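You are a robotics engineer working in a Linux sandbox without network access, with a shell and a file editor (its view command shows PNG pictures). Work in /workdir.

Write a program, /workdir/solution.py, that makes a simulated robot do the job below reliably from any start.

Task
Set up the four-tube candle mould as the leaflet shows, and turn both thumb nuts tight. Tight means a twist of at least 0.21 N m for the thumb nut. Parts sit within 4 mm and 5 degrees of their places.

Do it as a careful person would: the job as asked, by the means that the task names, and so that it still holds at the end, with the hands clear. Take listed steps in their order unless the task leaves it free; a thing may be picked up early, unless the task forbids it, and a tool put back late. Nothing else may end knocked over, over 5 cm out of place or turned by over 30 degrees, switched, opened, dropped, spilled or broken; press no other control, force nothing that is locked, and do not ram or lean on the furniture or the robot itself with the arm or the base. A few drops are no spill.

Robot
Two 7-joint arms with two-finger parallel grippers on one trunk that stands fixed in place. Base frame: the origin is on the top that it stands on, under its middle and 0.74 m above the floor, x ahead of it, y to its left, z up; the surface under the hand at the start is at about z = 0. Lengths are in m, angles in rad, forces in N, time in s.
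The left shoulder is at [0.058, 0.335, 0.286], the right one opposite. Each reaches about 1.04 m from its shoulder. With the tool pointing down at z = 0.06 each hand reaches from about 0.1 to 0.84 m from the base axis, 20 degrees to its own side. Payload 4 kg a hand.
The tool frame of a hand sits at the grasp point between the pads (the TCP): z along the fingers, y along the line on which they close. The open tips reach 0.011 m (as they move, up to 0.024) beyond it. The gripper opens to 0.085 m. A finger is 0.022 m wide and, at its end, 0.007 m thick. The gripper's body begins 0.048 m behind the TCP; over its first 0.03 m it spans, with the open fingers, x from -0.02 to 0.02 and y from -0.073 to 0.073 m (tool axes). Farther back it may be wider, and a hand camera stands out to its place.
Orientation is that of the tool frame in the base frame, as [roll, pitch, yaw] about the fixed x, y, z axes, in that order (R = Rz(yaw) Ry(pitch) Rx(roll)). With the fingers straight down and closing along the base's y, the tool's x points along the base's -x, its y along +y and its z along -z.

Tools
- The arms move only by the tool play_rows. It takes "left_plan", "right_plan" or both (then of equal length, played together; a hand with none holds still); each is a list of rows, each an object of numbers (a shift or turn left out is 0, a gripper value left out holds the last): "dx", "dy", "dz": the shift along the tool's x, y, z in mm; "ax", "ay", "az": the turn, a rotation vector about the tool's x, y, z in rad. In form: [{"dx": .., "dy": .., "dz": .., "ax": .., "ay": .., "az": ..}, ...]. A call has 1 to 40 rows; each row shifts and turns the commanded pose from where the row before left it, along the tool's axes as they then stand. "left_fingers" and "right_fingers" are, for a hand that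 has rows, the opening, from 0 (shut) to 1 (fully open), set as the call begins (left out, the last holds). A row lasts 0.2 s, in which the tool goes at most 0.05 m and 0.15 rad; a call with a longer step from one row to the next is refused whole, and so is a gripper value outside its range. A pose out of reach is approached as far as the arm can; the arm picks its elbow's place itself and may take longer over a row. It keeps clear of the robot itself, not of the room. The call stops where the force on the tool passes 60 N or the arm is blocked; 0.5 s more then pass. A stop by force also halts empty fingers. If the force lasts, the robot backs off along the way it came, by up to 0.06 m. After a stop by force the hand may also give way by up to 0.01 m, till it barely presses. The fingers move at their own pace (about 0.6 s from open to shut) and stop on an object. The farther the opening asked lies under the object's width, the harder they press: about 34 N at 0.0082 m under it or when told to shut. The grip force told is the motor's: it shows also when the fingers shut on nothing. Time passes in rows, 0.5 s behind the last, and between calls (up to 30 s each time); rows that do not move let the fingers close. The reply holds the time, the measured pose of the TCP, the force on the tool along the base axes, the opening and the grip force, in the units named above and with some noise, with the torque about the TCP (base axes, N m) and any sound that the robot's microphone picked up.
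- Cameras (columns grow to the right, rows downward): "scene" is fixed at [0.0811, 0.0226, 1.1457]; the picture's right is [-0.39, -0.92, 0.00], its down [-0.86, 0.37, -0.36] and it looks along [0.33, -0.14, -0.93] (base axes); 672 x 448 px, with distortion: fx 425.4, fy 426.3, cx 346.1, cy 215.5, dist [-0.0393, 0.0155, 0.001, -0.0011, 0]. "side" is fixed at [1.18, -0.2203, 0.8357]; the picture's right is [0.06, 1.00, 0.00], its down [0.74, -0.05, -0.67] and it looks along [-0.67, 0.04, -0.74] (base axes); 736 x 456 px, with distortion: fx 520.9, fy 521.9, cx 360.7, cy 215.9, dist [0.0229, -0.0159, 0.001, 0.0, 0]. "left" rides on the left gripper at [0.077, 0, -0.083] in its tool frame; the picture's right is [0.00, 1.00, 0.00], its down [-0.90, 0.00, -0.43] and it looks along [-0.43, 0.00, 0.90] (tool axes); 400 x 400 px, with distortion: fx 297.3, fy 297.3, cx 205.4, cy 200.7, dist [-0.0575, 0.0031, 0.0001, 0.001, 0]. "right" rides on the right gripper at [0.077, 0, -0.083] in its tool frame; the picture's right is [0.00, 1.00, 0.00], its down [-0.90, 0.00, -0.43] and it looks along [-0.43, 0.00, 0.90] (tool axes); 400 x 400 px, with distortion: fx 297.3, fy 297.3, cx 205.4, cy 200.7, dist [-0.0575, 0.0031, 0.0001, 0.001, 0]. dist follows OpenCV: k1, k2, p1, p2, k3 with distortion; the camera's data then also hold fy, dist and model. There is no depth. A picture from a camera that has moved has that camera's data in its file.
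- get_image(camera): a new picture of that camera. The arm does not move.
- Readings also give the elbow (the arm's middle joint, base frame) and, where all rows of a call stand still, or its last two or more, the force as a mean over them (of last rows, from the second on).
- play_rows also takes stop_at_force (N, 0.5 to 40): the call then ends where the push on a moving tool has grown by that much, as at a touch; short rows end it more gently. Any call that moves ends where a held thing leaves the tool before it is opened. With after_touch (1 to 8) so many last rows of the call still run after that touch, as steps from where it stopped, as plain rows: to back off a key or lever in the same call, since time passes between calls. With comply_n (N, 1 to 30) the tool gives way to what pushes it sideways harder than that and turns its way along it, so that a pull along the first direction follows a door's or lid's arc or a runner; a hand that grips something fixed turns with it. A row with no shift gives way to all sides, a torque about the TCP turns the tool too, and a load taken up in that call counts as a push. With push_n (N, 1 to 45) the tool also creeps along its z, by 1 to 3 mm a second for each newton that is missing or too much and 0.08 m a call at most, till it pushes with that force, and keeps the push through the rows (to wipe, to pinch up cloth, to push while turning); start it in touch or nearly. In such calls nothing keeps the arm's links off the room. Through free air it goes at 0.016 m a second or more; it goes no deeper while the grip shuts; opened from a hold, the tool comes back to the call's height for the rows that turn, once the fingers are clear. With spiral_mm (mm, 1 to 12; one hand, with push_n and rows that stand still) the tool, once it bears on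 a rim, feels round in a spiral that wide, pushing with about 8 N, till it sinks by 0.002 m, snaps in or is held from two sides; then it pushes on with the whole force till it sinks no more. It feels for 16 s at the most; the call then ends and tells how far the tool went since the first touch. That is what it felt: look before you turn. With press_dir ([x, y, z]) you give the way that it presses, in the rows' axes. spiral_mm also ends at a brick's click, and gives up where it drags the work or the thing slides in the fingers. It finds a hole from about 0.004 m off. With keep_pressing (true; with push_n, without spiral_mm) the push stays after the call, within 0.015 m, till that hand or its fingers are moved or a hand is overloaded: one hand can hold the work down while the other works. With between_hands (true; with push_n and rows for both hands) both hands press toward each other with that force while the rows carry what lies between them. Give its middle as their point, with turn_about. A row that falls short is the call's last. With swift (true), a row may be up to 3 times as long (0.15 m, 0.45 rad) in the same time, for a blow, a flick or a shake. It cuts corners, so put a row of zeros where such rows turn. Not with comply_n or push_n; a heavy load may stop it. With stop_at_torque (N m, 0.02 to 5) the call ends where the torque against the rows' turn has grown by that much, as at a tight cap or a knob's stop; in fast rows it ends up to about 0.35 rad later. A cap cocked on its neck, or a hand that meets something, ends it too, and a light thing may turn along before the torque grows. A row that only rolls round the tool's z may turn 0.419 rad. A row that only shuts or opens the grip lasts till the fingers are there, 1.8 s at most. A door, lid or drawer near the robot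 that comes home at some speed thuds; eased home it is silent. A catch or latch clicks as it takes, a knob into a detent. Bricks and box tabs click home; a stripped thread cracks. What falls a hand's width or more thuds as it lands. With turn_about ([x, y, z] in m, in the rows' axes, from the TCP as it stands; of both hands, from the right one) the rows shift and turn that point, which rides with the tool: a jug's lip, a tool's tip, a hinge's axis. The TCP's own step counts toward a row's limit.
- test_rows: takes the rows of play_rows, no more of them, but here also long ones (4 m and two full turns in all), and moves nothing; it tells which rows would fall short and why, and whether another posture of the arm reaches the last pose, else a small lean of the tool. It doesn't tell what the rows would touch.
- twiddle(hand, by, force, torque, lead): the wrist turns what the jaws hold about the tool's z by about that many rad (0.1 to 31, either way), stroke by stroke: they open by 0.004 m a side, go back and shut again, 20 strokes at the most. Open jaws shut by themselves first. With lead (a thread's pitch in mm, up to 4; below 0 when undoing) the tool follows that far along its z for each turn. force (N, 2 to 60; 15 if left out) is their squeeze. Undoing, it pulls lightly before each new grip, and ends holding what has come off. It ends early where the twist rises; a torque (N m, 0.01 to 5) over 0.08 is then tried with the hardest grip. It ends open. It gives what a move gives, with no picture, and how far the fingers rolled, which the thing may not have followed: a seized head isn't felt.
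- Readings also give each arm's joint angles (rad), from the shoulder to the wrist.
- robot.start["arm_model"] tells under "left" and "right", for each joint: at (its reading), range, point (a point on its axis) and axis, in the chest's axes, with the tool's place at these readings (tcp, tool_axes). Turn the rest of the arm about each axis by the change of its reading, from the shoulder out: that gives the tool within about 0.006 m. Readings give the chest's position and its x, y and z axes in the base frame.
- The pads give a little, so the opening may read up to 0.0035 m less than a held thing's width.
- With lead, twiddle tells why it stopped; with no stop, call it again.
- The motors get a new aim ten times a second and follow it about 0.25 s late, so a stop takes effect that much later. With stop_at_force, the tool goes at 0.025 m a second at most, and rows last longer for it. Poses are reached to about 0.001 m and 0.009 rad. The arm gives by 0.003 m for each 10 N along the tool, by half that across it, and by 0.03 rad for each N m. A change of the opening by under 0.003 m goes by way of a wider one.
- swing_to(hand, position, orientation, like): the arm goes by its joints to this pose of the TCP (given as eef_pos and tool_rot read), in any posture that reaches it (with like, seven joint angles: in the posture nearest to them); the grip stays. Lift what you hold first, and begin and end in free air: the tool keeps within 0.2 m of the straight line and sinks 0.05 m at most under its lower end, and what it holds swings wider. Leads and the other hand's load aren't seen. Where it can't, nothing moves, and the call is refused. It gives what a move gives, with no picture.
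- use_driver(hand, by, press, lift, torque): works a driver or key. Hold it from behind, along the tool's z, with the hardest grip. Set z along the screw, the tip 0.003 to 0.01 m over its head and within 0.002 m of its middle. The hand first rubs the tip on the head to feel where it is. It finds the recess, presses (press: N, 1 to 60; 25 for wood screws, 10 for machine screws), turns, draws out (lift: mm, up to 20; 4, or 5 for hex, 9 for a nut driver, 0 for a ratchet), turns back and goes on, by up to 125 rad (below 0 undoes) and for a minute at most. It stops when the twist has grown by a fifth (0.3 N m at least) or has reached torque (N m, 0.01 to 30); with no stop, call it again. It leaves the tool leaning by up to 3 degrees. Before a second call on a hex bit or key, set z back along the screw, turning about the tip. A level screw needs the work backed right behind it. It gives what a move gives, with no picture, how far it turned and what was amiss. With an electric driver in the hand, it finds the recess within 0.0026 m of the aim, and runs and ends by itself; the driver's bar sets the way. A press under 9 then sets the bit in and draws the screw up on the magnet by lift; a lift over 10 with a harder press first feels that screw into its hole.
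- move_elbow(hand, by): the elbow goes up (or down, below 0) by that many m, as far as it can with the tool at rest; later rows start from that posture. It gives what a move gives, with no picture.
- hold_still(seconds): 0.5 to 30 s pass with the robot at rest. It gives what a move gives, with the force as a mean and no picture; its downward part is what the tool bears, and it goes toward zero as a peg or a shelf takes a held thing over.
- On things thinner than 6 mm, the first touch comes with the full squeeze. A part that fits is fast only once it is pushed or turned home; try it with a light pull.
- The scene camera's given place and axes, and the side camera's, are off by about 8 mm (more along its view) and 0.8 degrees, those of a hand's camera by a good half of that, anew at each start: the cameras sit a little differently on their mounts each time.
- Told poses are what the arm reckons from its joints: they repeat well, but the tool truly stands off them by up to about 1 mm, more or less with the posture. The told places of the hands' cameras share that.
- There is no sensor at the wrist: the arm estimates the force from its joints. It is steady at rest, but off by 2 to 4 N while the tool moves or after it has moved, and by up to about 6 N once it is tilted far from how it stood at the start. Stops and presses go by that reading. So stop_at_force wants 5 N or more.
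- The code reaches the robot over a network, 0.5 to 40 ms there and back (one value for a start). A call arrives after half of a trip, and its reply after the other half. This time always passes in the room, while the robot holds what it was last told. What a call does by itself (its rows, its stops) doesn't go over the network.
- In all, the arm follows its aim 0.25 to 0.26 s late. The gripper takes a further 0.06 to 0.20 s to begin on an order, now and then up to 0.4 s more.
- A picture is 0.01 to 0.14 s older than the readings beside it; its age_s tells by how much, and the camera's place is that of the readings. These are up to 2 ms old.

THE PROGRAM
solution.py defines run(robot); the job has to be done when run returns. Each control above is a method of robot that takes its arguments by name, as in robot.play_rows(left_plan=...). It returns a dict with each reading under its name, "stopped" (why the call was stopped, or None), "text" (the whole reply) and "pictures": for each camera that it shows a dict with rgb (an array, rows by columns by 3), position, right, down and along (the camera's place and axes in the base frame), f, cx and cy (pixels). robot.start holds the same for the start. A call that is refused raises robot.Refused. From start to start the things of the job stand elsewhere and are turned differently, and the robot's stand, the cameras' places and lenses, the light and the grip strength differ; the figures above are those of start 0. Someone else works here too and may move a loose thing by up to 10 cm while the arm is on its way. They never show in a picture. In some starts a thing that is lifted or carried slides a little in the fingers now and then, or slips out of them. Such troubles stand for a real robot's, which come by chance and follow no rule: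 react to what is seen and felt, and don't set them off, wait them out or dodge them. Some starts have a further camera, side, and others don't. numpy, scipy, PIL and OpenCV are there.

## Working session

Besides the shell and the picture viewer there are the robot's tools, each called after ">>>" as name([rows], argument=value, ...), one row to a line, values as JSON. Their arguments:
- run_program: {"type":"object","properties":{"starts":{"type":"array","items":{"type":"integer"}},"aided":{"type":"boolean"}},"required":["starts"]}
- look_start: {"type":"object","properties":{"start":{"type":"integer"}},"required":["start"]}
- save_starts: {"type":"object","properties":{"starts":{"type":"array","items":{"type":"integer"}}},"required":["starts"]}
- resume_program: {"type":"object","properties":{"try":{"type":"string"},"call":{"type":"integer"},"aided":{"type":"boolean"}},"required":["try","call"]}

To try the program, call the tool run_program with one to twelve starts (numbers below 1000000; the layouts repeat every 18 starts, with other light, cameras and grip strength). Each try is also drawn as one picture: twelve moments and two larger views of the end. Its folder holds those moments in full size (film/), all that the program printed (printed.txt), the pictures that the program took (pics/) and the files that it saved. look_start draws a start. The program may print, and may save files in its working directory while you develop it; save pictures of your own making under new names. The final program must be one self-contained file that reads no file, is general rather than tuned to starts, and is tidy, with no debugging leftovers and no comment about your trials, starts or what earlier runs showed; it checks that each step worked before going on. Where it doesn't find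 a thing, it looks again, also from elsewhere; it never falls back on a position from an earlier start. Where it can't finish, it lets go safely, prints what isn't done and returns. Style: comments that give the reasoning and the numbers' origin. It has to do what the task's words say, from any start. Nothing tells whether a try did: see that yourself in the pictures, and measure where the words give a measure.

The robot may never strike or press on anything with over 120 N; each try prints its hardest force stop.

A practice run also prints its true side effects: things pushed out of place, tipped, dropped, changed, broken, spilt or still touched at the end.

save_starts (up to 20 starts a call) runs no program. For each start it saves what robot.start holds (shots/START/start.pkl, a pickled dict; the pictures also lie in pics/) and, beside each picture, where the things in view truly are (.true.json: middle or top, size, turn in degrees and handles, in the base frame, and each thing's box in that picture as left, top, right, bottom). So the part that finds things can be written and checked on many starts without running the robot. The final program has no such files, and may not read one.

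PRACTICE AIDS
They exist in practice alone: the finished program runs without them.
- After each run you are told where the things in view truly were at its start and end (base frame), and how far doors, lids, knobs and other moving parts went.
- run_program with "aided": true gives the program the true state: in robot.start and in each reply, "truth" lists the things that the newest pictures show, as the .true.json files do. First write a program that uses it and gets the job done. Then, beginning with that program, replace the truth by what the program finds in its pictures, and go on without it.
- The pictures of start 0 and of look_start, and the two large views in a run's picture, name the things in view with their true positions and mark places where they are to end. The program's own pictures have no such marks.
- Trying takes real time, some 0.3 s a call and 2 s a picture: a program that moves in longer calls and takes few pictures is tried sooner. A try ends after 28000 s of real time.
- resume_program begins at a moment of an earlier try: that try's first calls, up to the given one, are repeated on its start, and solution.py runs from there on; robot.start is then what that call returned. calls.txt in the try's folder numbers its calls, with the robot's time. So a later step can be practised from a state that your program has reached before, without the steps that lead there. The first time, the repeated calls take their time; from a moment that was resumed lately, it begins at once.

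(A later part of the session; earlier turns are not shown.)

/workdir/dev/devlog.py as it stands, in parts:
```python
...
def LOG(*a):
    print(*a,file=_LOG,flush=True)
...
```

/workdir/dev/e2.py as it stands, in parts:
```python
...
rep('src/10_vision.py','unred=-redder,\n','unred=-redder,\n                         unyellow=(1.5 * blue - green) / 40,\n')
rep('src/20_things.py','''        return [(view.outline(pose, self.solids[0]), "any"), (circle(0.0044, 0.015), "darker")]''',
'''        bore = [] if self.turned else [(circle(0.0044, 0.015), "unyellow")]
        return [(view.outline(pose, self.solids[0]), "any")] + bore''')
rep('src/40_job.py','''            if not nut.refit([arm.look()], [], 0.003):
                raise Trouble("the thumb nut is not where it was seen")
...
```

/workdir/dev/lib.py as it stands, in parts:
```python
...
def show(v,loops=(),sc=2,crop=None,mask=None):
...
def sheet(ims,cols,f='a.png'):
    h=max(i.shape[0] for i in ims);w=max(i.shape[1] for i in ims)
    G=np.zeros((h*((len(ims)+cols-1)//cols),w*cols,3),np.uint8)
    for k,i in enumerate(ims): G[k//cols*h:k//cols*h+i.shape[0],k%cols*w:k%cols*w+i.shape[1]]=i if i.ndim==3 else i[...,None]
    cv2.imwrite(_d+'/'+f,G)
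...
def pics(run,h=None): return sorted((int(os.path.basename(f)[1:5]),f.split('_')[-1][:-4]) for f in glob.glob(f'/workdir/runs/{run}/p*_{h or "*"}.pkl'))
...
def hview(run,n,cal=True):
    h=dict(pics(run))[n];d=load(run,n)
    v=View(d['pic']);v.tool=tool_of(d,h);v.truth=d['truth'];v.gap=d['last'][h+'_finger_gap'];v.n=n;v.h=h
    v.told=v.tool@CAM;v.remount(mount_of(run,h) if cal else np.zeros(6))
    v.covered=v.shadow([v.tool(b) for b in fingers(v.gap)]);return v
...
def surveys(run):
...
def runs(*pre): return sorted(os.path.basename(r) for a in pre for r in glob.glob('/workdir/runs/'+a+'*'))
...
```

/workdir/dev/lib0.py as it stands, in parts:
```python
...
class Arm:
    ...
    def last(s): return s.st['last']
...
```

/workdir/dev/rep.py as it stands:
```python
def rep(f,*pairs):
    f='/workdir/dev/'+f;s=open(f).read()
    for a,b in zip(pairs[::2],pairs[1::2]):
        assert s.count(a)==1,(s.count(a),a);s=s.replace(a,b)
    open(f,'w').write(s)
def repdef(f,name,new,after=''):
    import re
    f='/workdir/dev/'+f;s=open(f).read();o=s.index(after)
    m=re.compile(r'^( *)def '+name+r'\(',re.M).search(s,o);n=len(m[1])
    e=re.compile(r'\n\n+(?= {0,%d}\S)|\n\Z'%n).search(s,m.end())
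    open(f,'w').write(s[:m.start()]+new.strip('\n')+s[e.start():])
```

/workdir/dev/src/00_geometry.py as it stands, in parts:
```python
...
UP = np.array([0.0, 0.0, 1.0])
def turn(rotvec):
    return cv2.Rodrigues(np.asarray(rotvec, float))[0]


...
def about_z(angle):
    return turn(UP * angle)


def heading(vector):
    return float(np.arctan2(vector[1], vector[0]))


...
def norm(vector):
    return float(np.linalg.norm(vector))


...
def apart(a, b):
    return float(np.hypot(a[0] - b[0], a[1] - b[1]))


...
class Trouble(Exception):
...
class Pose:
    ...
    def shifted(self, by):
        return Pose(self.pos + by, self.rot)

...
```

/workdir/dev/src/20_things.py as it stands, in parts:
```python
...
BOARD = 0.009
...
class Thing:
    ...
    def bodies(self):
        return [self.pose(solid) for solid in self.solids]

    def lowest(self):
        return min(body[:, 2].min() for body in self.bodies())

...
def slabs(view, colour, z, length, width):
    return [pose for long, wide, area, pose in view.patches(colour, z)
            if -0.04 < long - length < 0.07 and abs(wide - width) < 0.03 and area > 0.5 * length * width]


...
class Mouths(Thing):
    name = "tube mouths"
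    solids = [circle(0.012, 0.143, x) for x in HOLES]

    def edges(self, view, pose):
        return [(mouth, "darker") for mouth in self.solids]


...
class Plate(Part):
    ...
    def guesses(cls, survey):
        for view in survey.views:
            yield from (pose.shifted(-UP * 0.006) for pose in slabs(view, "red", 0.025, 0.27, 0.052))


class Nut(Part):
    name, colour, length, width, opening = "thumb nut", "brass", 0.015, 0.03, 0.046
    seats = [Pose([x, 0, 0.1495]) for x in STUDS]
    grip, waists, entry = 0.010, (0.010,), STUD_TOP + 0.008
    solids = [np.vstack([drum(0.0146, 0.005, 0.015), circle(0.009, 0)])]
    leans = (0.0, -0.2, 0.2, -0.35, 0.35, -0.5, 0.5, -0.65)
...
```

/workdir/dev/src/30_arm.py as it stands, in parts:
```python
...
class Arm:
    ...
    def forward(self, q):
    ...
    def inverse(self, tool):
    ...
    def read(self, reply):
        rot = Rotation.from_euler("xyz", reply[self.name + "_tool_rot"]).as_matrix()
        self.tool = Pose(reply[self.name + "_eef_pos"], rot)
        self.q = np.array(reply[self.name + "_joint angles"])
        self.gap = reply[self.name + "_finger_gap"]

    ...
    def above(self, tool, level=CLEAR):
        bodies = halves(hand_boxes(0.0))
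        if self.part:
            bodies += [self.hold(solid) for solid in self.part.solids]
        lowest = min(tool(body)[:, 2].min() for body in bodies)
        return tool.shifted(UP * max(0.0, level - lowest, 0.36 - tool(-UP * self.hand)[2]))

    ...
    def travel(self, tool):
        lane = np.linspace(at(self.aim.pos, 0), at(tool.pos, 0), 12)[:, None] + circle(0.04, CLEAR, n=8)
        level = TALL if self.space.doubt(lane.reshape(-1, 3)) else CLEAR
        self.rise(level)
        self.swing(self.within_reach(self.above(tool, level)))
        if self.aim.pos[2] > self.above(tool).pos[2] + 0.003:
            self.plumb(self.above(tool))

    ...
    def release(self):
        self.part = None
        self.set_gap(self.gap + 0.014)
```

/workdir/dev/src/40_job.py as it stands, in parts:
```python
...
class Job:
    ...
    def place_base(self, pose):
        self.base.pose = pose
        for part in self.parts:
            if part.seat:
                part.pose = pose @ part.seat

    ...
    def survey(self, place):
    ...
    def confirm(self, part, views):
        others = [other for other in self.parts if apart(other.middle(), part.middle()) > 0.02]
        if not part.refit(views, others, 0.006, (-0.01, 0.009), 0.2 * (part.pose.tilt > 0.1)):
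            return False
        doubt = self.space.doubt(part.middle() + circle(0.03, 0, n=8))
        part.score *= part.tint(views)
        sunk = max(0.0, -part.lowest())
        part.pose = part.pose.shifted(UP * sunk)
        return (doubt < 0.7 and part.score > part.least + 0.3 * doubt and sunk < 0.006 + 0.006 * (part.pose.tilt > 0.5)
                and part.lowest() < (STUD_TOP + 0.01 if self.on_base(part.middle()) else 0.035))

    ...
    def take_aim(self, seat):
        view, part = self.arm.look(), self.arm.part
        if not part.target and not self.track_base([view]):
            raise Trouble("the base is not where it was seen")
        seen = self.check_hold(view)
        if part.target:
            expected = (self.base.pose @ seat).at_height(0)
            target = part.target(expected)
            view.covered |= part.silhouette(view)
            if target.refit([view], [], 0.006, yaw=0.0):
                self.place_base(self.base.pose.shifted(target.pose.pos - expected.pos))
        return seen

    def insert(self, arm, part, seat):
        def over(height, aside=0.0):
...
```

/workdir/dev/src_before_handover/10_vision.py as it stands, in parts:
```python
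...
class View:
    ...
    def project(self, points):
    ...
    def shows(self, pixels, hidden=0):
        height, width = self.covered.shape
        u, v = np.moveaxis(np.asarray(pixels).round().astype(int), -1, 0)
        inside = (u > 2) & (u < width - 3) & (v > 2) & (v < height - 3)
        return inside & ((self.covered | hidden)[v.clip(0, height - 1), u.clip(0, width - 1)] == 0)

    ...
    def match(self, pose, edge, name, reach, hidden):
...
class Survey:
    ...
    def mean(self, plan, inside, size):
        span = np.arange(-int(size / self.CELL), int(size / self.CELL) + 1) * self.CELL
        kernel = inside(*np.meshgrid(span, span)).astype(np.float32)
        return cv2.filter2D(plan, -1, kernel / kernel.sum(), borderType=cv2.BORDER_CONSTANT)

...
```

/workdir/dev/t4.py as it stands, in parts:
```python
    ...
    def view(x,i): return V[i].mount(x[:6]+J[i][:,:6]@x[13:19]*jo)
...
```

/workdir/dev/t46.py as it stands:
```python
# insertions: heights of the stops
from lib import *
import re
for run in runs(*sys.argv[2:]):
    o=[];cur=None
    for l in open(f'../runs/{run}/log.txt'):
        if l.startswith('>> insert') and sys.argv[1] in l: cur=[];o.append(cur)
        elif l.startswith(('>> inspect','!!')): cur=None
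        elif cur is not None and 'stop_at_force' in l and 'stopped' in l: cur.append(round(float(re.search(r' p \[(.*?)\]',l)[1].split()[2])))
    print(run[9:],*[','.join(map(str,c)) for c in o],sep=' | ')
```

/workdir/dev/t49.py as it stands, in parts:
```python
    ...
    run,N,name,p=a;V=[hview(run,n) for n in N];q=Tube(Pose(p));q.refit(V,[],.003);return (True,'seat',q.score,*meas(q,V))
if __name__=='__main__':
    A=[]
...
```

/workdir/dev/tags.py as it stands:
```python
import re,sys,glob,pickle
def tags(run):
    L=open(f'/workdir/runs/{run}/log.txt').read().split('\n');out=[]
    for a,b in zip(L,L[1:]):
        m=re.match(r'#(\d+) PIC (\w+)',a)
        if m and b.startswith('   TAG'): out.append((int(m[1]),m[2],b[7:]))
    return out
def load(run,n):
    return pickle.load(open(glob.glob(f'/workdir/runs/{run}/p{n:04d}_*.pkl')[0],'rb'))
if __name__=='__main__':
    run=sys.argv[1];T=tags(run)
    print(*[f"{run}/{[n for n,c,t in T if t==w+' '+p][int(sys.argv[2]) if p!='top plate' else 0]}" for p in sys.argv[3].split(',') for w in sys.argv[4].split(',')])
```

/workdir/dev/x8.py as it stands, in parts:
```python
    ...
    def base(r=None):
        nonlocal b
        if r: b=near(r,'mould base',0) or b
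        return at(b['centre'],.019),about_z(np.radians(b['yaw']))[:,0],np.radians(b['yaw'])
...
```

```bash
cd /workdir/dev; export OMP_NUM_THREADS=1; python3 - <<'E'
from rep import *
rep('src/40_job.py','''        sunk = max(0.0, -part.lowest())
        part.pose = part.pose.shifted(UP * sunk)
''','''        sunk = -part.lowest()
        for level in (0.0, BOARD):
            if abs(max(-sunk, 0.0) - level) < 0.0035:
                part.pose = part.pose.shifted(UP * (level + sunk))
''')
E
f=../runs/022_start309/log.txt; n=$(grep -a -n "TROUBLE" $f | head -1 | cut -d: -f1); sed -n "$((n-18)),$((n+25))p" $f | grep -v -e PIC -e "FIT confirm" | sed -e "s/  */ /g; s/ M \[[^]]*\]//; s/ r \[[^]]*\]//; s/ q \[.*\]//" | cut -c1-190; python3 - <<'E'
from lib import *
C=pickle.load(open('../runs/022_start309/calls.pkl','rb'))
import re
n=int(re.findall(r'^#(\d+)',open('../runs/022_start309/log.txt').read().split('TROUBLE')[0],re.M)[-1])
P=[p for p in pics('022_start309') if p[1] in('left','right')]
N=[p[0] for p in P if p[0]<n][-2:]+[p[0] for p in P if p[0]>n][:2]
ims=[show(hview('022_start309',k),[],1) for k in N]
sheet(ims,4)
E
```

```text
<< install cpu 0.7 
>> install tube 
>> plan tube 
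<< plan cpu 0.1 ('right', 'pick tilt 0.20 yaw 0.00 h 0.106')
>> fetch right tube 
#215 [371] swing r {} p [ 718.4 -277.1 219.6] F [ 2.3 -0.6 0. ] g 85.1 0.0
#216 [373] play_ r {'right_fingers': 0.518, 'n': 3} p [ 718.2 -276.1 220.7] F [ 2.4 -1.1 0.1] g 44.4 0.0
 FIT fetch tube q 0.90 at [ 722. -275.7 10.7] d [ 1. 0.6 -0. ] tilt 0.0 err [1. 0.3 1.7] ttilt 0.0
#218 [374] play_ r {'n': 4} p [ 718.6 -275.5 165.9] F [1.4 0. 0.5] g 44.1 0.0
 FIT fetch tube q 0.91 at [ 722.1 -275.8 10.7] d [ 0.1 -0.1 -0. ] tilt 0.0 err [1.1 0.2 1.7] ttilt 0.0
#220 [375] play_ r {'n': 2} p [ 718.5 -275.8 165.6] F [ 1.3 0.1 -0.1] g 44.1 0.1
#221 [378] play_ r {'stop_at_force': 7, 'n': 10} p [ 718.7 -275.4 116.2] F [ 1.5 -0.6 0.9] g 44.1 0.1
#222 [379] play_ r {'right_fingers': 0.0, 'n': 3} p [ 718.7 -275.9 116.7] F [ 1.9 -0.4 0.7] g 27.3 29.2
#223 [380] play_ r {'n': 1} p [ 718.7 -275.9 116.7] F [ 1.8 -0.5 0.9] g 27.3 28.5
#224 [382] play_ r {'n': 5} p [ 717.9 -275.9 141.5] F [ 2.3 -0.8 -1.8] g 27.3 29.0
#225 [384] play_ r {'n': 7} p [ 718.4 -276. 300.9] F [ 1.7 -1.7 -0.3] g 0.0 23.2 heard: thud
!! TROUBLE fetch the tube is not between the fingers
!! TROUBLE install the tube is not between the fingers
>> recover tube 
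>> let_go
#226 [385] play_ r {'right_fingers': 0.165, 'n': 3} p [ 718.4 -275.6 301.2] F [ 2. -2.2 -0.3] g 14.0 0.1 heard: thud
>> survey [ 0.722 -0.276 0.255]
#227 [387] swing r {} p [ 671.2 -199.9 347.2] F [ 2.5 -1.8 -1. ] g 14.0 0.1
#228 [389] play_ r {'right_fingers': 1.0, 'n': 3} p [ 671.3 -200. 346.7] F [ 2.7 -1.7 -1. ] g 85.1 0.0
#230 [391] swing r {} p [ 612.4 -285.1 340.3] F [ 2.1 -0.8 -0.3] g 85.1 0.1
#232 [394] swing r {} p [ 684.3 -359.4 346.5] F [ 0.7 -0.9 -0.1] g 85.1 0.1
<< survey cpu 1.4 
 top plate [299. 169. 22.] tilt 0 q 0.97 err [ 0.3 -0.3 0.7] ttilt 0.0 dyaw -0.34
 spacer sleeve [161. 168. 8.] tilt 0 q 0.97 err [ 0.3 -0.7 -1.1] ttilt 0.0
 spacer sleeve [209. 219. 9.] tilt 0 q 0.94 err [ 0.4 -0.8 -0.9] ttilt 0.0
 thumb nut [410. 324. 0.] tilt 0 q 0.80 err [ 0.3 0.1 -0.5] ttilt 0.0 z 8 yaw 70
 thumb nut [144. 248. 9.] tilt 0 q 0.79 err [ 0.6 -0.6 -0.1] ttilt 0.0 z 17 yaw -139
 tube [ 594. -430. 17.] tilt 84 q 0.75 err [0.4 1.9 4.2] ttilt 96.0
>> survey [ 0.481 -0.026 0. ]
```

View /workdir/dev/a.png

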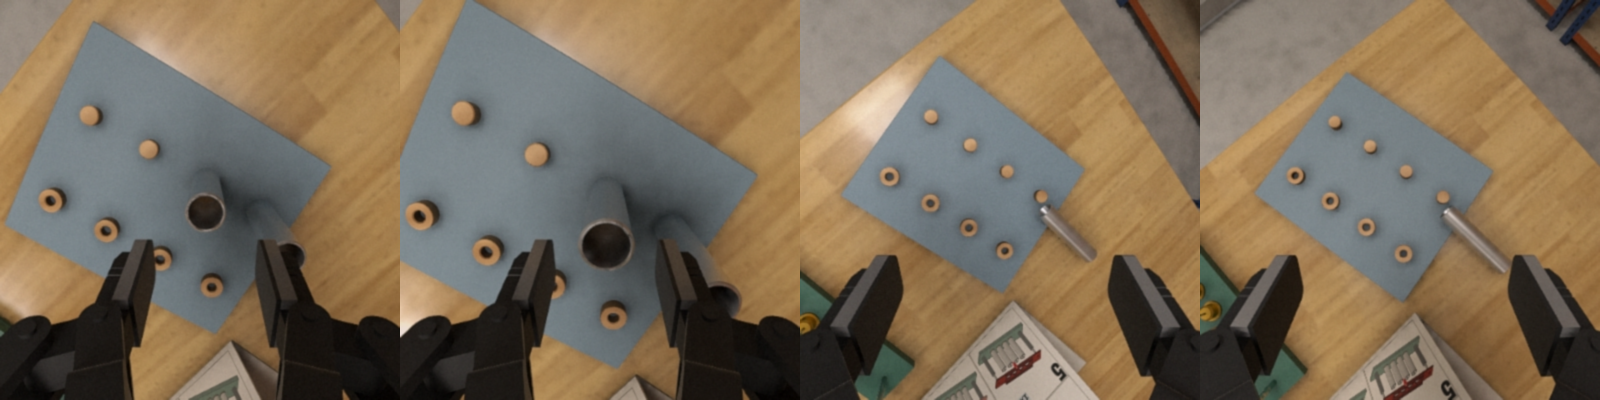

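```bash
cd /workdir/dev; export OMP_NUM_THREADS=1; f=../runs/022_start302/log.txt; n=$(grep -a -n "TROUBLE" $f | head -1 | cut -d: -f1); head -$((n+60)) $f | grep -a -e "^      thumb" -e "TROUBLE" -e ">> examine" -e ">> survey" | sed 's/  */ /g' | tail -9; ./build; time python3 t24.py 0 1 2 3 4 5 6 7 8 9 10 11 12 13 14 15 16 17 | cut -c1-200 | grep -c -e "--"
```

```text
 thumb nut [205. 309. 9.] tilt 0 q 0.92 err [-1.4 -0. -0. ] ttilt 0.0 z 17 yaw 6
 thumb nut [626. 21. 1.] tilt 0 q 0.69 err [-0.2 1.2 0.2] ttilt 0.0 z 8 yaw -58
>> examine thumb nut
!! TROUBLE examine it is not clear how the thumb nut lies
!! TROUBLE install it is not clear how the thumb nut lies
>> survey [0.626 0.021 0.008]
 thumb nut [205. 309. 9.] tilt 0 q 0.92 err [-1.4 -0. -0. ] ttilt 0.0 z 17 yaw 6
 thumb nut [572. 102. 1.] tilt 0 q 0.75 err [-0. 0. 0.6] ttilt 0.0 z 8 yaw -40
>> examine thumb nut
0
real	0m36.605s
user	0m36.192s
sys	0m0.275s
```

```bash
cd /workdir/dev; export OMP_NUM_THREADS=1; python3 - <<'E'
from lib import *
o=[]
for run in runs('016','017','018','019','02'):
    try: C=pickle.load(open(f'../runs/{run}/calls.pkl','rb'))
    except Exception: continue
    B=[(n,t['centre'],t['yaw']) for n,_,r in C for t in r.get('truth') or [] if t['name']=='mould base']
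    if B: o.append('%s/%s:%.0f'%(run[1:3],run[9:],max(apart(b[1],B[0][1]) for b in B)*1e3))
print(' '.join(o))
E
cat hook_drop.py
```

```text
16/198:1 16/199:0 16/201:0 16/205:0 16/206:0 16/207:0 16/208:0 16/214:0 17/198:0 17/199:0 17/201:0 17/205:1 17/206:1 17/207:0 18/198:0 18/199:0 18/201:0 18/205:0 18/206:0 18/207:0 18/208:0 18/214:0 19/199:1 19/201:1 19/205:0 19/206:0 19/208:1 19/214:0 20/199:1 20/200:0 20/202:0 20/203:0 20/205:0 20/206:1 20/208:0 20/209:0 20/210:0 20/211:0 21/200:0 21/202:0 21/203:0 21/205:0 21/208:1 21/209:1 22/300:0 22/301:0 22/302:0 22/303:1 22/304:1 22/305:1 22/306:1 22/307:1 22/308:4 22/309:0 22/310:0 22/311:0

# practice: let things fall on purpose, then recover them
_fetch=Job.fetch;_ins=Job.insert
def _drop_work(self):
    T=[t for t in self.robot.start['truth'] if t['name']=='mould base'][0]['centre']
    self.rs=np.random.RandomState(int(T[0]*1e3+self.robot.start['left_eef_pos'][0]*1e4))
    self.base = Base(self.spot_base())
    views = self.overview()
    for arm in self.arms: self.calibrate(arm)
    self.leads = self.hints(views)
    for kind,keep,drops in _PLAN:
        kind.seats=kind.seats[:keep]
    for kind,keep,drops in _PLAN:
        self.drops=drops
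        try: self.fit_all(kind)
        except Trouble as e: print('GAVE UP',e);kind.seats=[p.seat for p in self.parts if type(p) is kind and p.seat]
    self.arm.park()
def _insert(self,arm,part,seat):
    if self.drops>0 and part.origin.tilt<.5:
        self.drops-=1;f=self.rs.uniform(.1,.9);to=arm.above(self.base.pose@seat@arm.hold.inverse())
        arm.travel(Pose(arm.aim.pos+f*(to.pos-arm.aim.pos),to.rot if f>.5 else arm.aim.rot))
        LOG('DROP',part.name,f);arm.release();self.robot.hold_still(seconds=2);raise Trouble('drop')
    return _ins(self,arm,part,seat)
Job.work=_drop_work;Job.insert=_insert
_PLAN=[(Pin,2,2),(Tube,1,1),(Spacer,2,1),(Plate,0,0),(Nut,2,3)]
_find=Job.find
def _find2(self,kind):
    L=[p for p in self.parts if type(p) is kind and not p.seat and not p.upright()]
    return L[0] if L else _find(self,kind)
Job.find=_find2
```

```bash
cd /workdir/dev; for r in ../runs/0{13,14,15,16,17,18,19,20,21,22}_*; do grep -a -h "not between" $r/printed.txt 2>/dev/null | sed "s|.*: the \(.*\) is not.*|\1|"; done | sort | uniq -c; grep -a -l "top plate is not between" ../runs/*/printed.txt; grep -a -l "install top plate" ../runs/*/log.txt | wc -l; python3 - <<'E'
import glob,re
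for f in sorted(glob.glob('/workdir/runs/0[12][0-9]*/log.txt')):
    if f[14:17] not in('016','017','018','022'): continue
    k=0;o=[];last=''
    for l in open(f,errors='ignore'):
        if l.startswith('>> fetch'): k+=1
        if l.startswith('#') and 'PIC' not in l: last=l
        m=re.match(r'!! TROUBLE (fetch|insert|hand_over|set_down) the (.*) is not between',l)
        if m: o.append('%d:%s@%s/%s'%(k,m[2].split()[-1],m[1][:3],last.split()[2]))
    if o: print(f[14:26],k,*o)
E
```

```text
      2 spacer sleeve
      8 thumb nut
     10 tube
     23 wick pin
26
016_start198 6 3:pin@set/play_
016_start201 10 4:pin@fet/play_ 5:pin@fet/play_ 6:pin@fet/play_ 7:pin@fet/play_ 8:pin@fet/play_ 9:pin@fet/play_ 10:pin@fet/play_
016_start208 10 1:pin@ins/swing 9:pin@fet/play_
016_start214 5 3:pin@ins/swing 4:pin@fet/play_ 5:pin@fet/play_
017_start198 25 2:pin@fet/play_ 8:tube@ins/swing
017_start201 25 22:nut@fet/play_
018_start205 8 4:pin@fet/play_
018_start208 7 5:tube@ins/swing
022_start303 15 14:nut@fet/play_
022_start304 14 5:tube@fet/play_
022_start305 14 6:tube@ins/swing
022_start306 15 3:pin@fet/play_ 4:pin@ins/swing
022_start307 15 4:pin@fet/play_ 13:nut@ins/swing
022_start308 22 2:pin@ins/swing
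022_start309 8 7:tube@fet/play_
022_start311 14 13:nut@ins/swing
```

```bash
cd /workdir/dev; export OMP_NUM_THREADS=1; python3 - <<'E'
from rep import *
rep('src/40_job.py','''                self.place_base(self.base.pose.shifted(target.pose.pos - expected.pos))
''','''                self.place_base(self.base.pose.shifted(target.pose.pos - expected.pos))
            elif view.shows(view.project(np.vstack(target.bodies()))).mean() > 0.4:
                raise Trouble(f"there is no {target.name} under the {part.name}")
''')
rep('src/20_things.py','name = "tube mouths"','name = "row of tubes"',
'''            yield from (pose.shifted(-UP * 0.006) for pose in slabs(view, "red", 0.025, 0.27, 0.052))
''','''            yield from (pose.shifted(-UP * 0.006) for pose in slabs(view, "red", 0.025, 0.27, 0.052))

    @classmethod
    def fallen(cls, survey):
        for z, roll in product((0.012, 0.17), (0.11, -0.11)):
            for pose in slabs(survey.views[0], "red", z, 0.27, 0.052):
                yield pose @ Pose(-UP * 0.006, turn([roll, 0, 0]))
''')
E
cat > hook_plate.py <<'E'

# practice: let the plate fall on purpose, then recover it
_ins=Job.insert
def _insert(self,arm,part,seat):
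    if not hasattr(self,'rs'): self.rs=np.random.RandomState(int(self.robot.start['left_eef_pos'][0]*1e4));self.drops=_DROPS
    if self.drops>0 and isinstance(part,Plate):
        self.drops-=1;f=max(0,self.rs.uniform(-.15,.9));to=arm.above(self.base.pose@seat@arm.hold.inverse())
        q=arm.q+f*(arm.inverse(to)-arm.q);r=arm.forward(q)[0].rot
        arm.travel(Pose(arm.aim.pos+f*(to.pos-arm.aim.pos),about_z(heading(r[:,1])-heading(arm.aim.rot[:,1]))@arm.aim.rot))
        LOG('DROP',part.name,f);arm.release();self.robot.hold_still(seconds=2);self.robot.get_image(camera='scene');raise Trouble('drop')
    return _ins(self,arm,part,seat)
Job.insert=_insert;_DROPS=3
Job.tighten=lambda self,seat:None
E
./build hook_plate.py
```

```text
(no output)
```

>>> run_program(starts=[312,313,314,315,316,317,308,306], aided=true)

```text
start 312: the program ran to its end; ended at 1786 s after 1053 calls; force stops 0; side effects: none; picture: runs/023_start312/film.png
truly, at the start (base frame, m): mould base middle [0.438, 0.0, 0.082], turned -131.0 degrees; wick pin middle [0.699, -0.094, 0.083], turned 143.0 degrees; mould tube middle [0.778, -0.155, 0.069], turned 143.0 degrees; wick pin middle [0.659, -0.147, 0.083], turned 143.0 degrees; mould tube middle [0.738, -0.207, 0.069], turned 143.0 degrees; wick pin middle [0.619, -0.199, 0.083], turned 143.0 degrees; mould tube middle [0.698, -0.26, 0.069], turned 143.0 degrees; wick pin middle [0.579, -0.251, 0.083], turned 143.0 degrees; mould tube middle [0.658, -0.312, 0.069], turned 143.0 degrees; top plate middle [0.241, 0.156, 0.03], turned -138.0 degrees; spacer sleeve middle [0.155, 0.214, 0.068], turned 132.0 degrees; spacer sleeve middle [0.103, 0.167, 0.068], turned 132.0 degrees; thumb nut middle [0.353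, 0.126, 0.008], turned 63.0 degrees; thumb nut middle [0.261, -0.005, 0.008], turned 133.0 degrees; stock carton middle [0.077, -0.789, 0.311], turned 136.0 degrees; pan board middle [0.197, 0.204, 0.012], turned 132.0 degrees
truly, at the end (base frame, m): mould base middle [0.438, 0.0, 0.082], turned -131.0 degrees; wick pin middle [0.427, -0.014, 0.081], turned 147.0 degrees; mould tube middle [0.427, -0.014, 0.083], turned 165.0 degrees; wick pin middle [0.401, -0.044, 0.081], turned 166.0 degrees; mould tube middle [0.401, -0.044, 0.083], turned 170.0 degrees; wick pin middle [0.451, 0.014, 0.081], turned 25.0 degrees; mould tube middle [0.475, 0.043, 0.083], turned -155.0 degrees; wick pin middle [0.475, 0.043, 0.081], turned -55.0 degrees; mould tube middle [0.45, 0.014, 0.083], turned -145.0 degrees; top plate middle [0.377, 0.043, 0.009], turned -127.0 degrees; spacer sleeve middle [0.515, 0.09, 0.078], turned 60.0 degrees; spacer sleeve middle [0.361, -0.089, 0.078], turned -66.0 degrees; thumb nut middle [0.353, 0.126, 0.008], turned 63.0 degrees; thumb nut middle [0.304, -0.045, 0.014], turned -81.0 degrees; tube board middle [0.686, -0.209, 0.012], turned 143.0 degrees; mould leaflet middle [0.293, -0.246, 0.133], turned 141.0 degrees
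Looking again: the wick pin is not between the fingers.
Looking again: the tube is not between the fingers.
Looking again: drop.
Looking again: the top plate cannot be taken as it lies.
Looking again: the top plate cannot be taken as it lies.
Looking again: the top plate cannot be taken as it lies.
Looking again: the top plate cannot be taken as it lies.
Looking again: the top plate cannot be taken as it lies.
Trying once more: too many attempts at a top plate.
Looking again: the top plate cannot be taken as it lies.
Looking again: the top plate cannot be taken as it lies.
Looking again: the top plate cannot be taken as it lies.
Looking again: the top plate cannot be taken as it lies.
Looking again: the top plate cannot be taken as it lies.
Looking again: the top plate cannot be taken as it lies.
Stopped: too many attempts at a top plate.
Not done: 1 x top plate not in place, 2 x thumb nut not in place, 2 x thumb nut not tight.

start 313: the program ran to its end; ended at 1942 s after 1128 calls; force stops 0; side effects: mould pan was dropped, not set down; picture: runs/023_start313/film.png
truly, at the start (base frame, m): mould base middle [0.427, -0.09, 0.082], turned -54.0 degrees; wick pin middle [0.74, -0.136, 0.083], turned 145.0 degrees; mould tube middle [0.822, -0.194, 0.069], turned 145.0 degrees; wick pin middle [0.702, -0.19, 0.083], turned 145.0 degrees; mould tube middle [0.784, -0.248, 0.069], turned 145.0 degrees; wick pin middle [0.664, -0.244, 0.083], turned 145.0 degrees; mould tube middle [0.746, -0.302, 0.069], turned 145.0 degrees; wick pin middle [0.626, -0.298, 0.083], turned 145.0 degrees; mould tube middle [0.708, -0.356, 0.069], turned 145.0 degrees; top plate middle [0.311, 0.213, 0.03], turned -128.0 degrees; spacer sleeve middle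 [0.217, 0.255, 0.068], turned 142.0 degrees; spacer sleeve middle [0.173, 0.2, 0.068], turned 142.0 degrees; thumb nut middle [0.174, 0.316, 0.017], turned 106.0 degrees; thumb nut middle [0.32, 0.06, 0.008], turned 86.0 degrees; stock carton middle [0.077, -0.789, 0.311], turned 136.0 degrees; pan board middle [0.26, 0.253, 0.012], turned 142.0 degrees
truly, at the end (base frame, m): mould base middle [0.427, -0.09, 0.082], turned -54.0 degrees; wick pin middle [0.46, -0.136, 0.081], turned -68.0 degrees; mould tube middle [0.46, -0.136, 0.083], turned -75.0 degrees; wick pin middle [0.438, -0.105, 0.081], turned 45.0 degrees; mould tube middle [0.438, -0.105, 0.083], turned 90.0 degrees; wick pin middle [0.393, -0.044, 0.081], turned 49.0 degrees; mould tube middle [0.393, -0.044, 0.083], turned -71.0 degrees; wick pin middle [0.416, -0.075, 0.081], turned 69.0 degrees; mould tube middle [0.416, -0.076, 0.083], turned 111.0 degrees; top plate middle [0.477, -0.005, 0.009], turned 120.0 degrees; spacer sleeve middle [0.357, 0.005, 0.078], turned -148.0 degrees; spacer sleeve middle [0.496, -0.186, 0.078], turned -153.0 degrees; thumb nut middle [0.174, 0.316, 0.017], turned 106.0 degrees; thumb nut middle [0.32, 0.06, 0.008], turned 86.0 degrees; tube board middle [0.732, -0.252, 0.012], turned 145.0 degrees
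Looking again: the tube is not between the fingers.
Looking again: drop.
Looking again: the top plate is not between the fingers.
Looking again: drop.
Looking again: the top plate is not between the fingers.
Looking again: drop.
Looking again: the top plate cannot be taken as it lies.
Trying once more: too many attempts at a top plate.
Looking again: the top plate cannot be taken as it lies.
Looking again: the top plate cannot be taken as it lies.
Looking again: the top plate cannot be taken as it lies.
Looking again: the top plate cannot be taken as it lies.
Looking again: the top plate cannot be taken as it lies.
Looking again: the top plate cannot be taken as it lies.
Stopped: too many attempts at a top plate.
Not done: 1 x top plate not in place, 2 x thumb nut not in place, 2 x thumb nut not tight.

start 314: the program ran to its end; ended at 1714 s after 1023 calls; force stops 0; side effects: none; picture: runs/023_start314/film.png
truly, at the start (base frame, m): mould base middle [0.547, 0.044, 0.082], turned 133.0 degrees; wick pin middle [0.74, -0.127, 0.083], turned 129.0 degrees; mould tube middle [0.802, -0.206, 0.069], turned 129.0 degrees; wick pin middle [0.688, -0.169, 0.083], turned 129.0 degrees; mould tube middle [0.751, -0.247, 0.069], turned 129.0 degrees; wick pin middle [0.637, -0.21, 0.083], turned 129.0 degrees; mould tube middle [0.699, -0.288, 0.069], turned 129.0 degrees; wick pin middle [0.585, -0.251, 0.083], turned 129.0 degrees; mould tube middle [0.648, -0.329, 0.069], turned 129.0 degrees; top plate middle [0.326, 0.171, 0.03], turned -142.0 degrees; spacer sleeve middle [0.245, 0.235, 0.068], turned 128.0 degrees; spacer sleeve middle [0.19, 0.192, 0.068], turned 128.0 degrees; thumb nut middle [0.392, -0.066, 0.008], turned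 45.0 degrees; thumb nut middle [0.086, 0.183, 0.008], turned 27.0 degrees; stock carton middle [0.077, -0.789, 0.311], turned 136.0 degrees; pan board middle [0.286, 0.223, 0.012], turned 128.0 degrees
truly, at the end (base frame, m): mould base middle [0.547, 0.044, 0.082], turned 133.0 degrees; wick pin middle [0.535, 0.058, 0.081], turned 147.0 degrees; mould tube middle [0.535, 0.058, 0.083], turned -97.0 degrees; wick pin middle [0.508, 0.085, 0.081], turned 172.0 degrees; mould tube middle [0.508, 0.085, 0.083], turned -123.0 degrees; wick pin middle [0.559, 0.03, 0.081], turned 104.0 degrees; mould tube middle [0.559, 0.03, 0.083], turned 104.0 degrees; wick pin middle [0.585, 0.001, 0.081], turned -144.0 degrees; mould tube middle [0.585, 0.001, 0.083], turned 104.0 degrees; top plate middle [0.458, 0.059, 0.025], turned 136.0 degrees; spacer sleeve middle [0.626, -0.043, 0.078], turned -31.0 degrees; spacer sleeve middle [0.467, 0.131, 0.078], turned 13.0 degrees; thumb nut middle [0.392, -0.066, 0.008], turned 45.0 degrees; thumb nut middle [0.086, 0.183, 0.008], turned 27.0 degrees; tube board middle [0.7, -0.236, 0.012], turned 129.0 degrees
Looking again: drop.
Looking again: drop.
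Looking again: the top plate cannot be taken as it lies.
Looking again: the top plate cannot be taken as it lies.
Trying once more: no top plate is to be seen.
Looking again: the top plate cannot be taken as it lies.
Looking again: the top plate cannot be taken as it lies.
Looking again: the top plate cannot be taken as it lies.
Looking again: the top plate cannot be taken as it lies.
Looking again: the top plate cannot be taken as it lies.
Looking again: the top plate cannot be taken as it lies.
Stopped: too many attempts at a top plate.
Not done: 1 x top plate not in place, 2 x thumb nut not in place, 2 x thumb nut not tight.

start 315: the program ran to its end; ended at 970 s after 563 calls; force stops 0; side effects: none; picture: runs/023_start315/film.png
truly, at the start (base frame, m): mould base middle [0.464, -0.077, 0.082], turned 141.0 degrees; wick pin middle [0.747, -0.157, 0.083], turned 140.0 degrees; mould tube middle [0.824, -0.221, 0.069], turned 140.0 degrees; wick pin middle [0.705, -0.208, 0.083], turned 140.0 degrees; mould tube middle [0.782, -0.272, 0.069], turned 140.0 degrees; wick pin middle [0.663, -0.259, 0.083], turned 140.0 degrees; mould tube middle [0.741, -0.323, 0.069], turned 140.0 degrees; wick pin middle [0.621, -0.31, 0.083], turned 140.0 degrees; mould tube middle [0.699, -0.374, 0.069], turned 140.0 degrees; top plate middle [0.292, 0.189, 0.03], turned -142.0 degrees; spacer sleeve middle [0.21, 0.253, 0.068], turned 128.0 degrees; spacer sleeve middle [0.155, 0.21, 0.068], turned 128.0 degrees; thumb nut middle [0.354, 0.079, 0.008], turned -1.0 degrees; thumb nut middle [0.579, 0.127, 0.008], turned 90.0 degrees; mould leaflet middle [0.258, -0.213, 0.133], turned 136.0 degrees; pan board middle [0.252, 0.241, 0.012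], turned 128.0 degrees
truly, at the end (base frame, m): mould base middle [0.464, -0.077, 0.082], turned 141.0 degrees; wick pin middle [0.508, -0.113, 0.081], turned 78.0 degrees; mould tube middle [0.508, -0.113, 0.083], turned 101.0 degrees; wick pin middle [0.449, -0.065, 0.081], turned -80.0 degrees; mould tube middle [0.449, -0.065, 0.083], turned -80.0 degrees; wick pin middle [0.42, -0.041, 0.081], turned -54.0 degrees; mould tube middle [0.42, -0.041, 0.083], turned -78.0 degrees; wick pin middle [0.478, -0.089, 0.081], turned 124.0 degrees; mould tube middle [0.478, -0.089, 0.083], turned -79.0 degrees; top plate middle [0.397, 0.037, 0.044], turned -93.0 degrees; spacer sleeve middle [0.555, -0.152, 0.078], turned 180.0 degrees; spacer sleeve middle [0.372, -0.002, 0.078], turned 154.0 degrees; thumb nut middle [0.354, 0.079, 0.008], turned -1.0 degrees; thumb nut middle [0.579, 0.127, 0.008], turned 90.0 degrees; tube board middle [0.731, -0.272, 0.012], turned 140.0 degrees
Looking again: drop.
Trying once more: no top plate is to be seen.
Stopped: no top plate is to be seen.
Not done: 1 x top plate not in place, 2 x thumb nut not in place, 2 x thumb nut not tight.

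start 316: the program ran to its end; ended at 1935 s after 1121 calls; force stops 0; side effects: none; picture: runs/023_start316/film.png
truly, at the start (base frame, m): mould base middle [0.406, 0.033, 0.082], turned 35.0 degrees; wick pin middle [0.732, -0.129, 0.083], turned 136.0 degrees; mould tube middle [0.804, -0.198, 0.069], turned 136.0 degrees; wick pin middle [0.687, -0.177, 0.083], turned 136.0 degrees; mould tube middle [0.759, -0.246, 0.069], turned 136.0 degrees; wick pin middle [0.641, -0.224, 0.083], turned 136.0 degrees; mould tube middle [0.713, -0.294, 0.069], turned 136.0 degrees; wick pin middle [0.595, -0.272, 0.083], turned 136.0 degrees; mould tube middle [0.667, -0.341, 0.069], turned 136.0 degrees; top plate middle [0.28, 0.168, 0.03], turned -140.0 degrees; spacer sleeve middle [0.197, 0.228, 0.068], turned 130.0 degrees; spacer sleeve middle [0.143, 0.183, 0.068], turned 130.0 degrees; thumb nut middle [0.22, 0.308, 0.017], turned 79.0 degrees; thumb nut middle [0.156, 0.291, 0.017], turned 68.0 degrees; mould leaflet middle [0.281, -0.244, 0.133], turned 134.0 degrees; pan board middle [0.238, 0.218, 0.012], turned 130.0 degrees
truly, at the end (base frame, m): mould base middle [0.406, 0.033, 0.082], turned 35.0 degrees; wick pin middle [0.421, 0.043, 0.081], turned 168.0 degrees; mould tube middle [0.421, 0.043, 0.083], turned 171.0 degrees; wick pin middle [0.391, 0.022, 0.081], turned -99.0 degrees; mould tube middle [0.391, 0.022, 0.083], turned -31.0 degrees; wick pin middle [0.36, 0.0, 0.081], turned 105.0 degrees; mould tube middle [0.359, 0.0, 0.083], turned -8.0 degrees; wick pin middle [0.453, 0.065, 0.081], turned 60.0 degrees; mould tube middle [0.453, 0.065, 0.083], turned -142.0 degrees; top plate middle [0.348,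 0.089, 0.009], turned -139.0 degrees; spacer sleeve middle [0.502, 0.1, 0.078], turned 142.0 degrees; spacer sleeve middle [0.31, -0.035, 0.078], turned -127.0 degrees; thumb nut middle [0.22, 0.308, 0.017], turned 79.0 degrees; thumb nut middle [0.156, 0.291, 0.017], turned 68.0 degrees; tube board middle [0.707, -0.242, 0.012], turned 136.0 degrees
Looking again: drop.
Looking again: the top plate cannot be taken as it lies.
Looking again: the top plate cannot be taken as it lies.
Looking again: the top plate cannot be taken as it lies.
Looking again: the top plate cannot be taken as it lies.
Looking again: the top plate cannot be taken as it lies.
Trying once more: too many attempts at a top plate.
Looking again: the top plate cannot be taken as it lies.
Looking again: the top plate cannot be taken as it lies.
Looking again: the top plate cannot be taken as it lies.
Looking again: the top plate cannot be taken as it lies.
Looking again: the top plate cannot be taken as it lies.
Looking again: the top plate cannot be taken as it lies.
Stopped: too many attempts at a top plate.
Not done: 1 x top plate not in place, 2 x thumb nut not in place, 2 x thumb nut not tight.

start 317: the program ran to its end; ended at 934 s after 551 calls; force stops 0; side effects: mould pan was dropped, not set down; picture: runs/023_start317/film.png
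truly, at the start (base frame, m): mould base middle [0.5, -0.032, 0.082], turned 76.0 degrees; wick pin middle [0.756, -0.13, 0.083], turned 131.0 degrees; mould tube middle [0.822, -0.205, 0.069], turned 131.0 degrees; wick pin middle [0.706, -0.174, 0.083], turned 131.0 degrees; mould tube middle [0.772, -0.249, 0.069], turned 131.0 degrees; wick pin middle [0.657, -0.217, 0.083], turned 131.0 degrees; mould tube middle [0.723, -0.292, 0.069], turned 131.0 degrees; wick pin middle [0.607, -0.261, 0.083], turned 131.0 degrees; mould tube middle [0.673, -0.336, 0.069], turned 131.0 degrees; top plate middle [0.311, 0.177, 0.03], turned -135.0 degrees; spacer sleeve middle [0.223, 0.23, 0.068], turned 135.0 degrees; spacer sleeve middle [0.173, 0.18, 0.068], turned 135.0 degrees; thumb nut middle [0.189, 0.389, 0.008], turned -29.0 degrees; thumb nut middle [0.498, 0.18, 0.008], turned 143.0 degrees; pan board middle [0.265, 0.223, 0.012], turned 135.0 degrees; stock carton middle [0.077, -0.789, 0.311], turned 136.0 degrees
truly, at the end (base frame, m): mould base middle [0.5, -0.032, 0.082], turned 76.0 degrees; wick pin middle [0.486, -0.087, 0.081], turned 118.0 degrees; mould tube middle [0.486, -0.087, 0.083], turned -175.0 degrees; wick pin middle [0.504, -0.014, 0.081], turned 161.0 degrees; mould tube middle [0.504, -0.014, 0.083], turned -176.0 degrees; wick pin middle [0.513, 0.023, 0.081], turned -176.0 degrees; mould tube middle [0.514, 0.023, 0.083], turned -131.0 degrees; wick pin middle [0.495, -0.05, 0.081], turned 103.0 degrees; mould tube middle [0.494, -0.05, 0.083], turned 139.0 degrees; top plate middle [0.5, -0.031, 0.145], turned -105.0 degrees; spacer sleeve middle [0.47, -0.146, 0.078], turned -149.0 degrees; spacer sleeve middle [0.529,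 0.082, 0.078], turned 120.0 degrees; thumb nut middle [0.529, 0.083, 0.157], turned -14.0 degrees; thumb nut middle [0.47, -0.146, 0.157], turned -13.0 degrees; tube board middle [0.721, -0.24, 0.012], turned 131.0 degrees
Looking again: the wick pin is not between the fingers.
Looking again: drop.
Looking again: drop.
Looking again: drop.
Not done: 2 x thumb nut not tight.

start 308: the program ran to its end; ended at 918 s after 543 calls; force stops 0; side effects: mould pan was dropped, not set down; picture: runs/023_start308/film.png
truly, at the start (base frame, m): mould base middle [0.447, 0.003, 0.082], turned -136.0 degrees; wick pin middle [0.771, -0.138, 0.083], turned 135.0 degrees; mould tube middle [0.842, -0.208, 0.069], turned 135.0 degrees; wick pin middle [0.724, -0.184, 0.083], turned 135.0 degrees; mould tube middle [0.795, -0.255, 0.069], turned 135.0 degrees; wick pin middle [0.678, -0.231, 0.083], turned 135.0 degrees; mould tube middle [0.748, -0.302, 0.069], turned 135.0 degrees; wick pin middle [0.631, -0.278, 0.083], turned 135.0 degrees; mould tube middle [0.702, -0.348, 0.069], turned 135.0 degrees; top plate middle [0.297, 0.191, 0.03], turned -133.0 degrees; spacer sleeve middle [0.207, 0.241, 0.068], turned 137.0 degrees; spacer sleeve middle [0.159, 0.19, 0.068], turned 137.0 degrees; thumb nut middle [0.252, 0.021, 0.008], turned 173.0 degrees; thumb nut middle [0.499, 0.194, 0.008], turned -3.0 degrees; mould leaflet middle [0.215, -0.18, 0.133], turned 133.0 degrees; pan board middle [0.25, 0.236, 0.012], turned 137.0 degrees
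truly, at the end (base frame, m): mould base middle [0.447, 0.003, 0.082], turned -136.0 degrees; wick pin middle [0.461, 0.016, 0.081], turned 169.0 degrees; mould tube middle [0.46, 0.016, 0.083], turned 178.0 degrees; wick pin middle [0.433, -0.011, 0.081], turned -91.0 degrees; mould tube middle [0.433, -0.012, 0.083], turned 178.0 degrees; wick pin middle [0.405, -0.037, 0.081], turned 66.0 degrees; mould tube middle [0.405, -0.037, 0.083], turned -107.0 degrees; wick pin middle [0.489, 0.042, 0.081], turned 178.0 degrees; mould tube middle [0.488, 0.042, 0.083], turned -158.0 degrees; top plate middle [0.448, 0.003, 0.145], turned -136.0 degrees; spacer sleeve middle [0.533, 0.084, 0.078], turned 91.0 degrees; spacer sleeve middle [0.362, -0.079, 0.078], turned -157.0 degrees; thumb nut middle [0.532, 0.084, 0.157], turned 48.0 degrees; thumb nut middle [0.362, -0.079, 0.157], turned -166.0 degrees; tube board middle [0.743, -0.25, 0.012], turned 135.0 degrees
Looking again: the wick pin is not between the fingers.
Looking again: drop.
Looking again: drop.
Looking again: drop.
Not done: 2 x thumb nut not tight.

start 306: the program ran to its end; ended at 1252 s after 740 calls; force stops 0; side effects: mould pan was dropped, not set down; picture: runs/023_start306/film.png
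truly, at the start (base frame, m): mould base middle [0.501, 0.004, 0.082], turned 31.0 degrees; wick pin middle [0.762, -0.145, 0.083], turned 131.0 degrees; mould tube middle [0.827, -0.22, 0.069], turned 131.0 degrees; wick pin middle [0.712, -0.188, 0.083], turned 131.0 degrees; mould tube middle [0.777, -0.263, 0.069], turned 131.0 degrees; wick pin middle [0.662, -0.231, 0.083], turned 131.0 degrees; mould tube middle [0.727, -0.306, 0.069], turned 131.0 degrees; wick pin middle [0.612, -0.274, 0.083], turned 131.0 degrees; mould tube middle [0.677, -0.349, 0.069], turned 131.0 degrees; top plate middle [0.284, 0.18, 0.03], turned -144.0 degrees; spacer sleeve middle [0.206, 0.247, 0.068], turned 126.0 degrees; spacer sleeve middle [0.149, 0.206, 0.068], turned 126.0 degrees; thumb nut middle [0.33, 0.315, 0.017], turned 170.0 degrees; thumb nut middle [0.502, 0.174, 0.008], turned 146.0 degrees; stock carton middle [0.077, -0.789, 0.311], turned 136.0 degrees; pan board middle [0.246, 0.233, 0.012], turned 126.0 degrees
truly, at the end (base frame, m): mould base middle [0.502, 0.004, 0.082], turned 31.0 degrees; wick pin middle [0.485, -0.005, 0.081], turned 48.0 degrees; mould tube middle [0.517, 0.014, 0.083], turned 164.0 degrees; wick pin middle [0.452, -0.025, 0.081], turned 93.0 degrees; mould tube middle [0.485, -0.005, 0.083], turned -41.0 degrees; wick pin middle [0.55, 0.033, 0.081], turned 139.0 degrees; mould tube middle [0.452, -0.025, 0.083], turned 142.0 degrees; wick pin middle [0.517, 0.014, 0.081], turned -153.0 degrees; mould tube middle [0.55, 0.032, 0.083], turned -176.0 degrees; top plate middle [0.501, 0.003, 0.133], turned -149.0 degrees; spacer sleeve middle [0.603, 0.064, 0.078], turned 89.0 degrees; spacer sleeve middle [0.401, -0.056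, 0.078], turned -155.0 degrees; thumb nut middle [0.603, 0.064, 0.157], turned 159.0 degrees; thumb nut middle [0.4, -0.056, 0.157], turned 77.0 degrees; tube board middle [0.726, -0.255, 0.012], turned 131.0 degrees; mould leaflet middle [0.294, -0.239, 0.133], turned 143.0 degrees
Looking again: drop.
Looking again: drop.
Looking again: the top plate is not between the fingers.
Looking again: drop.
Looking again: the thumb nut is not between the fingers.
Not done: 2 x thumb nut not tight.
```

```bash
cd /workdir/dev; export OMP_NUM_THREADS=1; cat > t55.py <<'E'
# plate landings
from lib import *
def cases(*pre):
    out=[]
    for run in runs(*pre):
        seen=[]
        for p,N in surveys(run):
            T=[t for n in N for t in load(run,n)['truth'] or [] if t['name']=='top plate']
            if len(T)==3 and apart(T[0]['centre'],p)<.15:
                t=T[0];k=(*t['centre'],t['tilt'])
                if not any(norm(np.subtract(k,s))<.004 for s in seen):
                    seen.append(k)
                    if len(seen)>1: out.append((run,p,N,t))
    return out
if __name__=='__main__':
    C=cases(*sys.argv[1:]);pickle.dump(C,open('plates.pkl','wb'));ims=[]
    for i,(run,p,N,t) in enumerate(C):
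        v=hview(run,N[0]);im=show(v,[],1,(v.project(t['centre']),125));cv2.putText(im,'%d %s t%d z%d'%(i,run[9:],t['tilt'],t['centre'][2]*1e3),(3,15),0,.5,(0,255,255));ims.append(im)
    print(C[0][3]);sheet(ims,6)
E
python3 t55.py 023; python3 t46.py plate 023; python3 t46.py nut 023
```

```text
{'name': 'top plate', 'centre': [0.342, 0.107, 0.009], 'size': [0.27, 0.052, 0.018], 'yaw': -144.0, 'tilt': 180, 'foot_top_z': [0.0, 0.018]}
306 | 154
308 | 157
312
313
314
315
316
317 | 164,158
306 | 172 | 187,174
308 | 185 | 177
312
313
314
315
316
317 | 177 | 176
```

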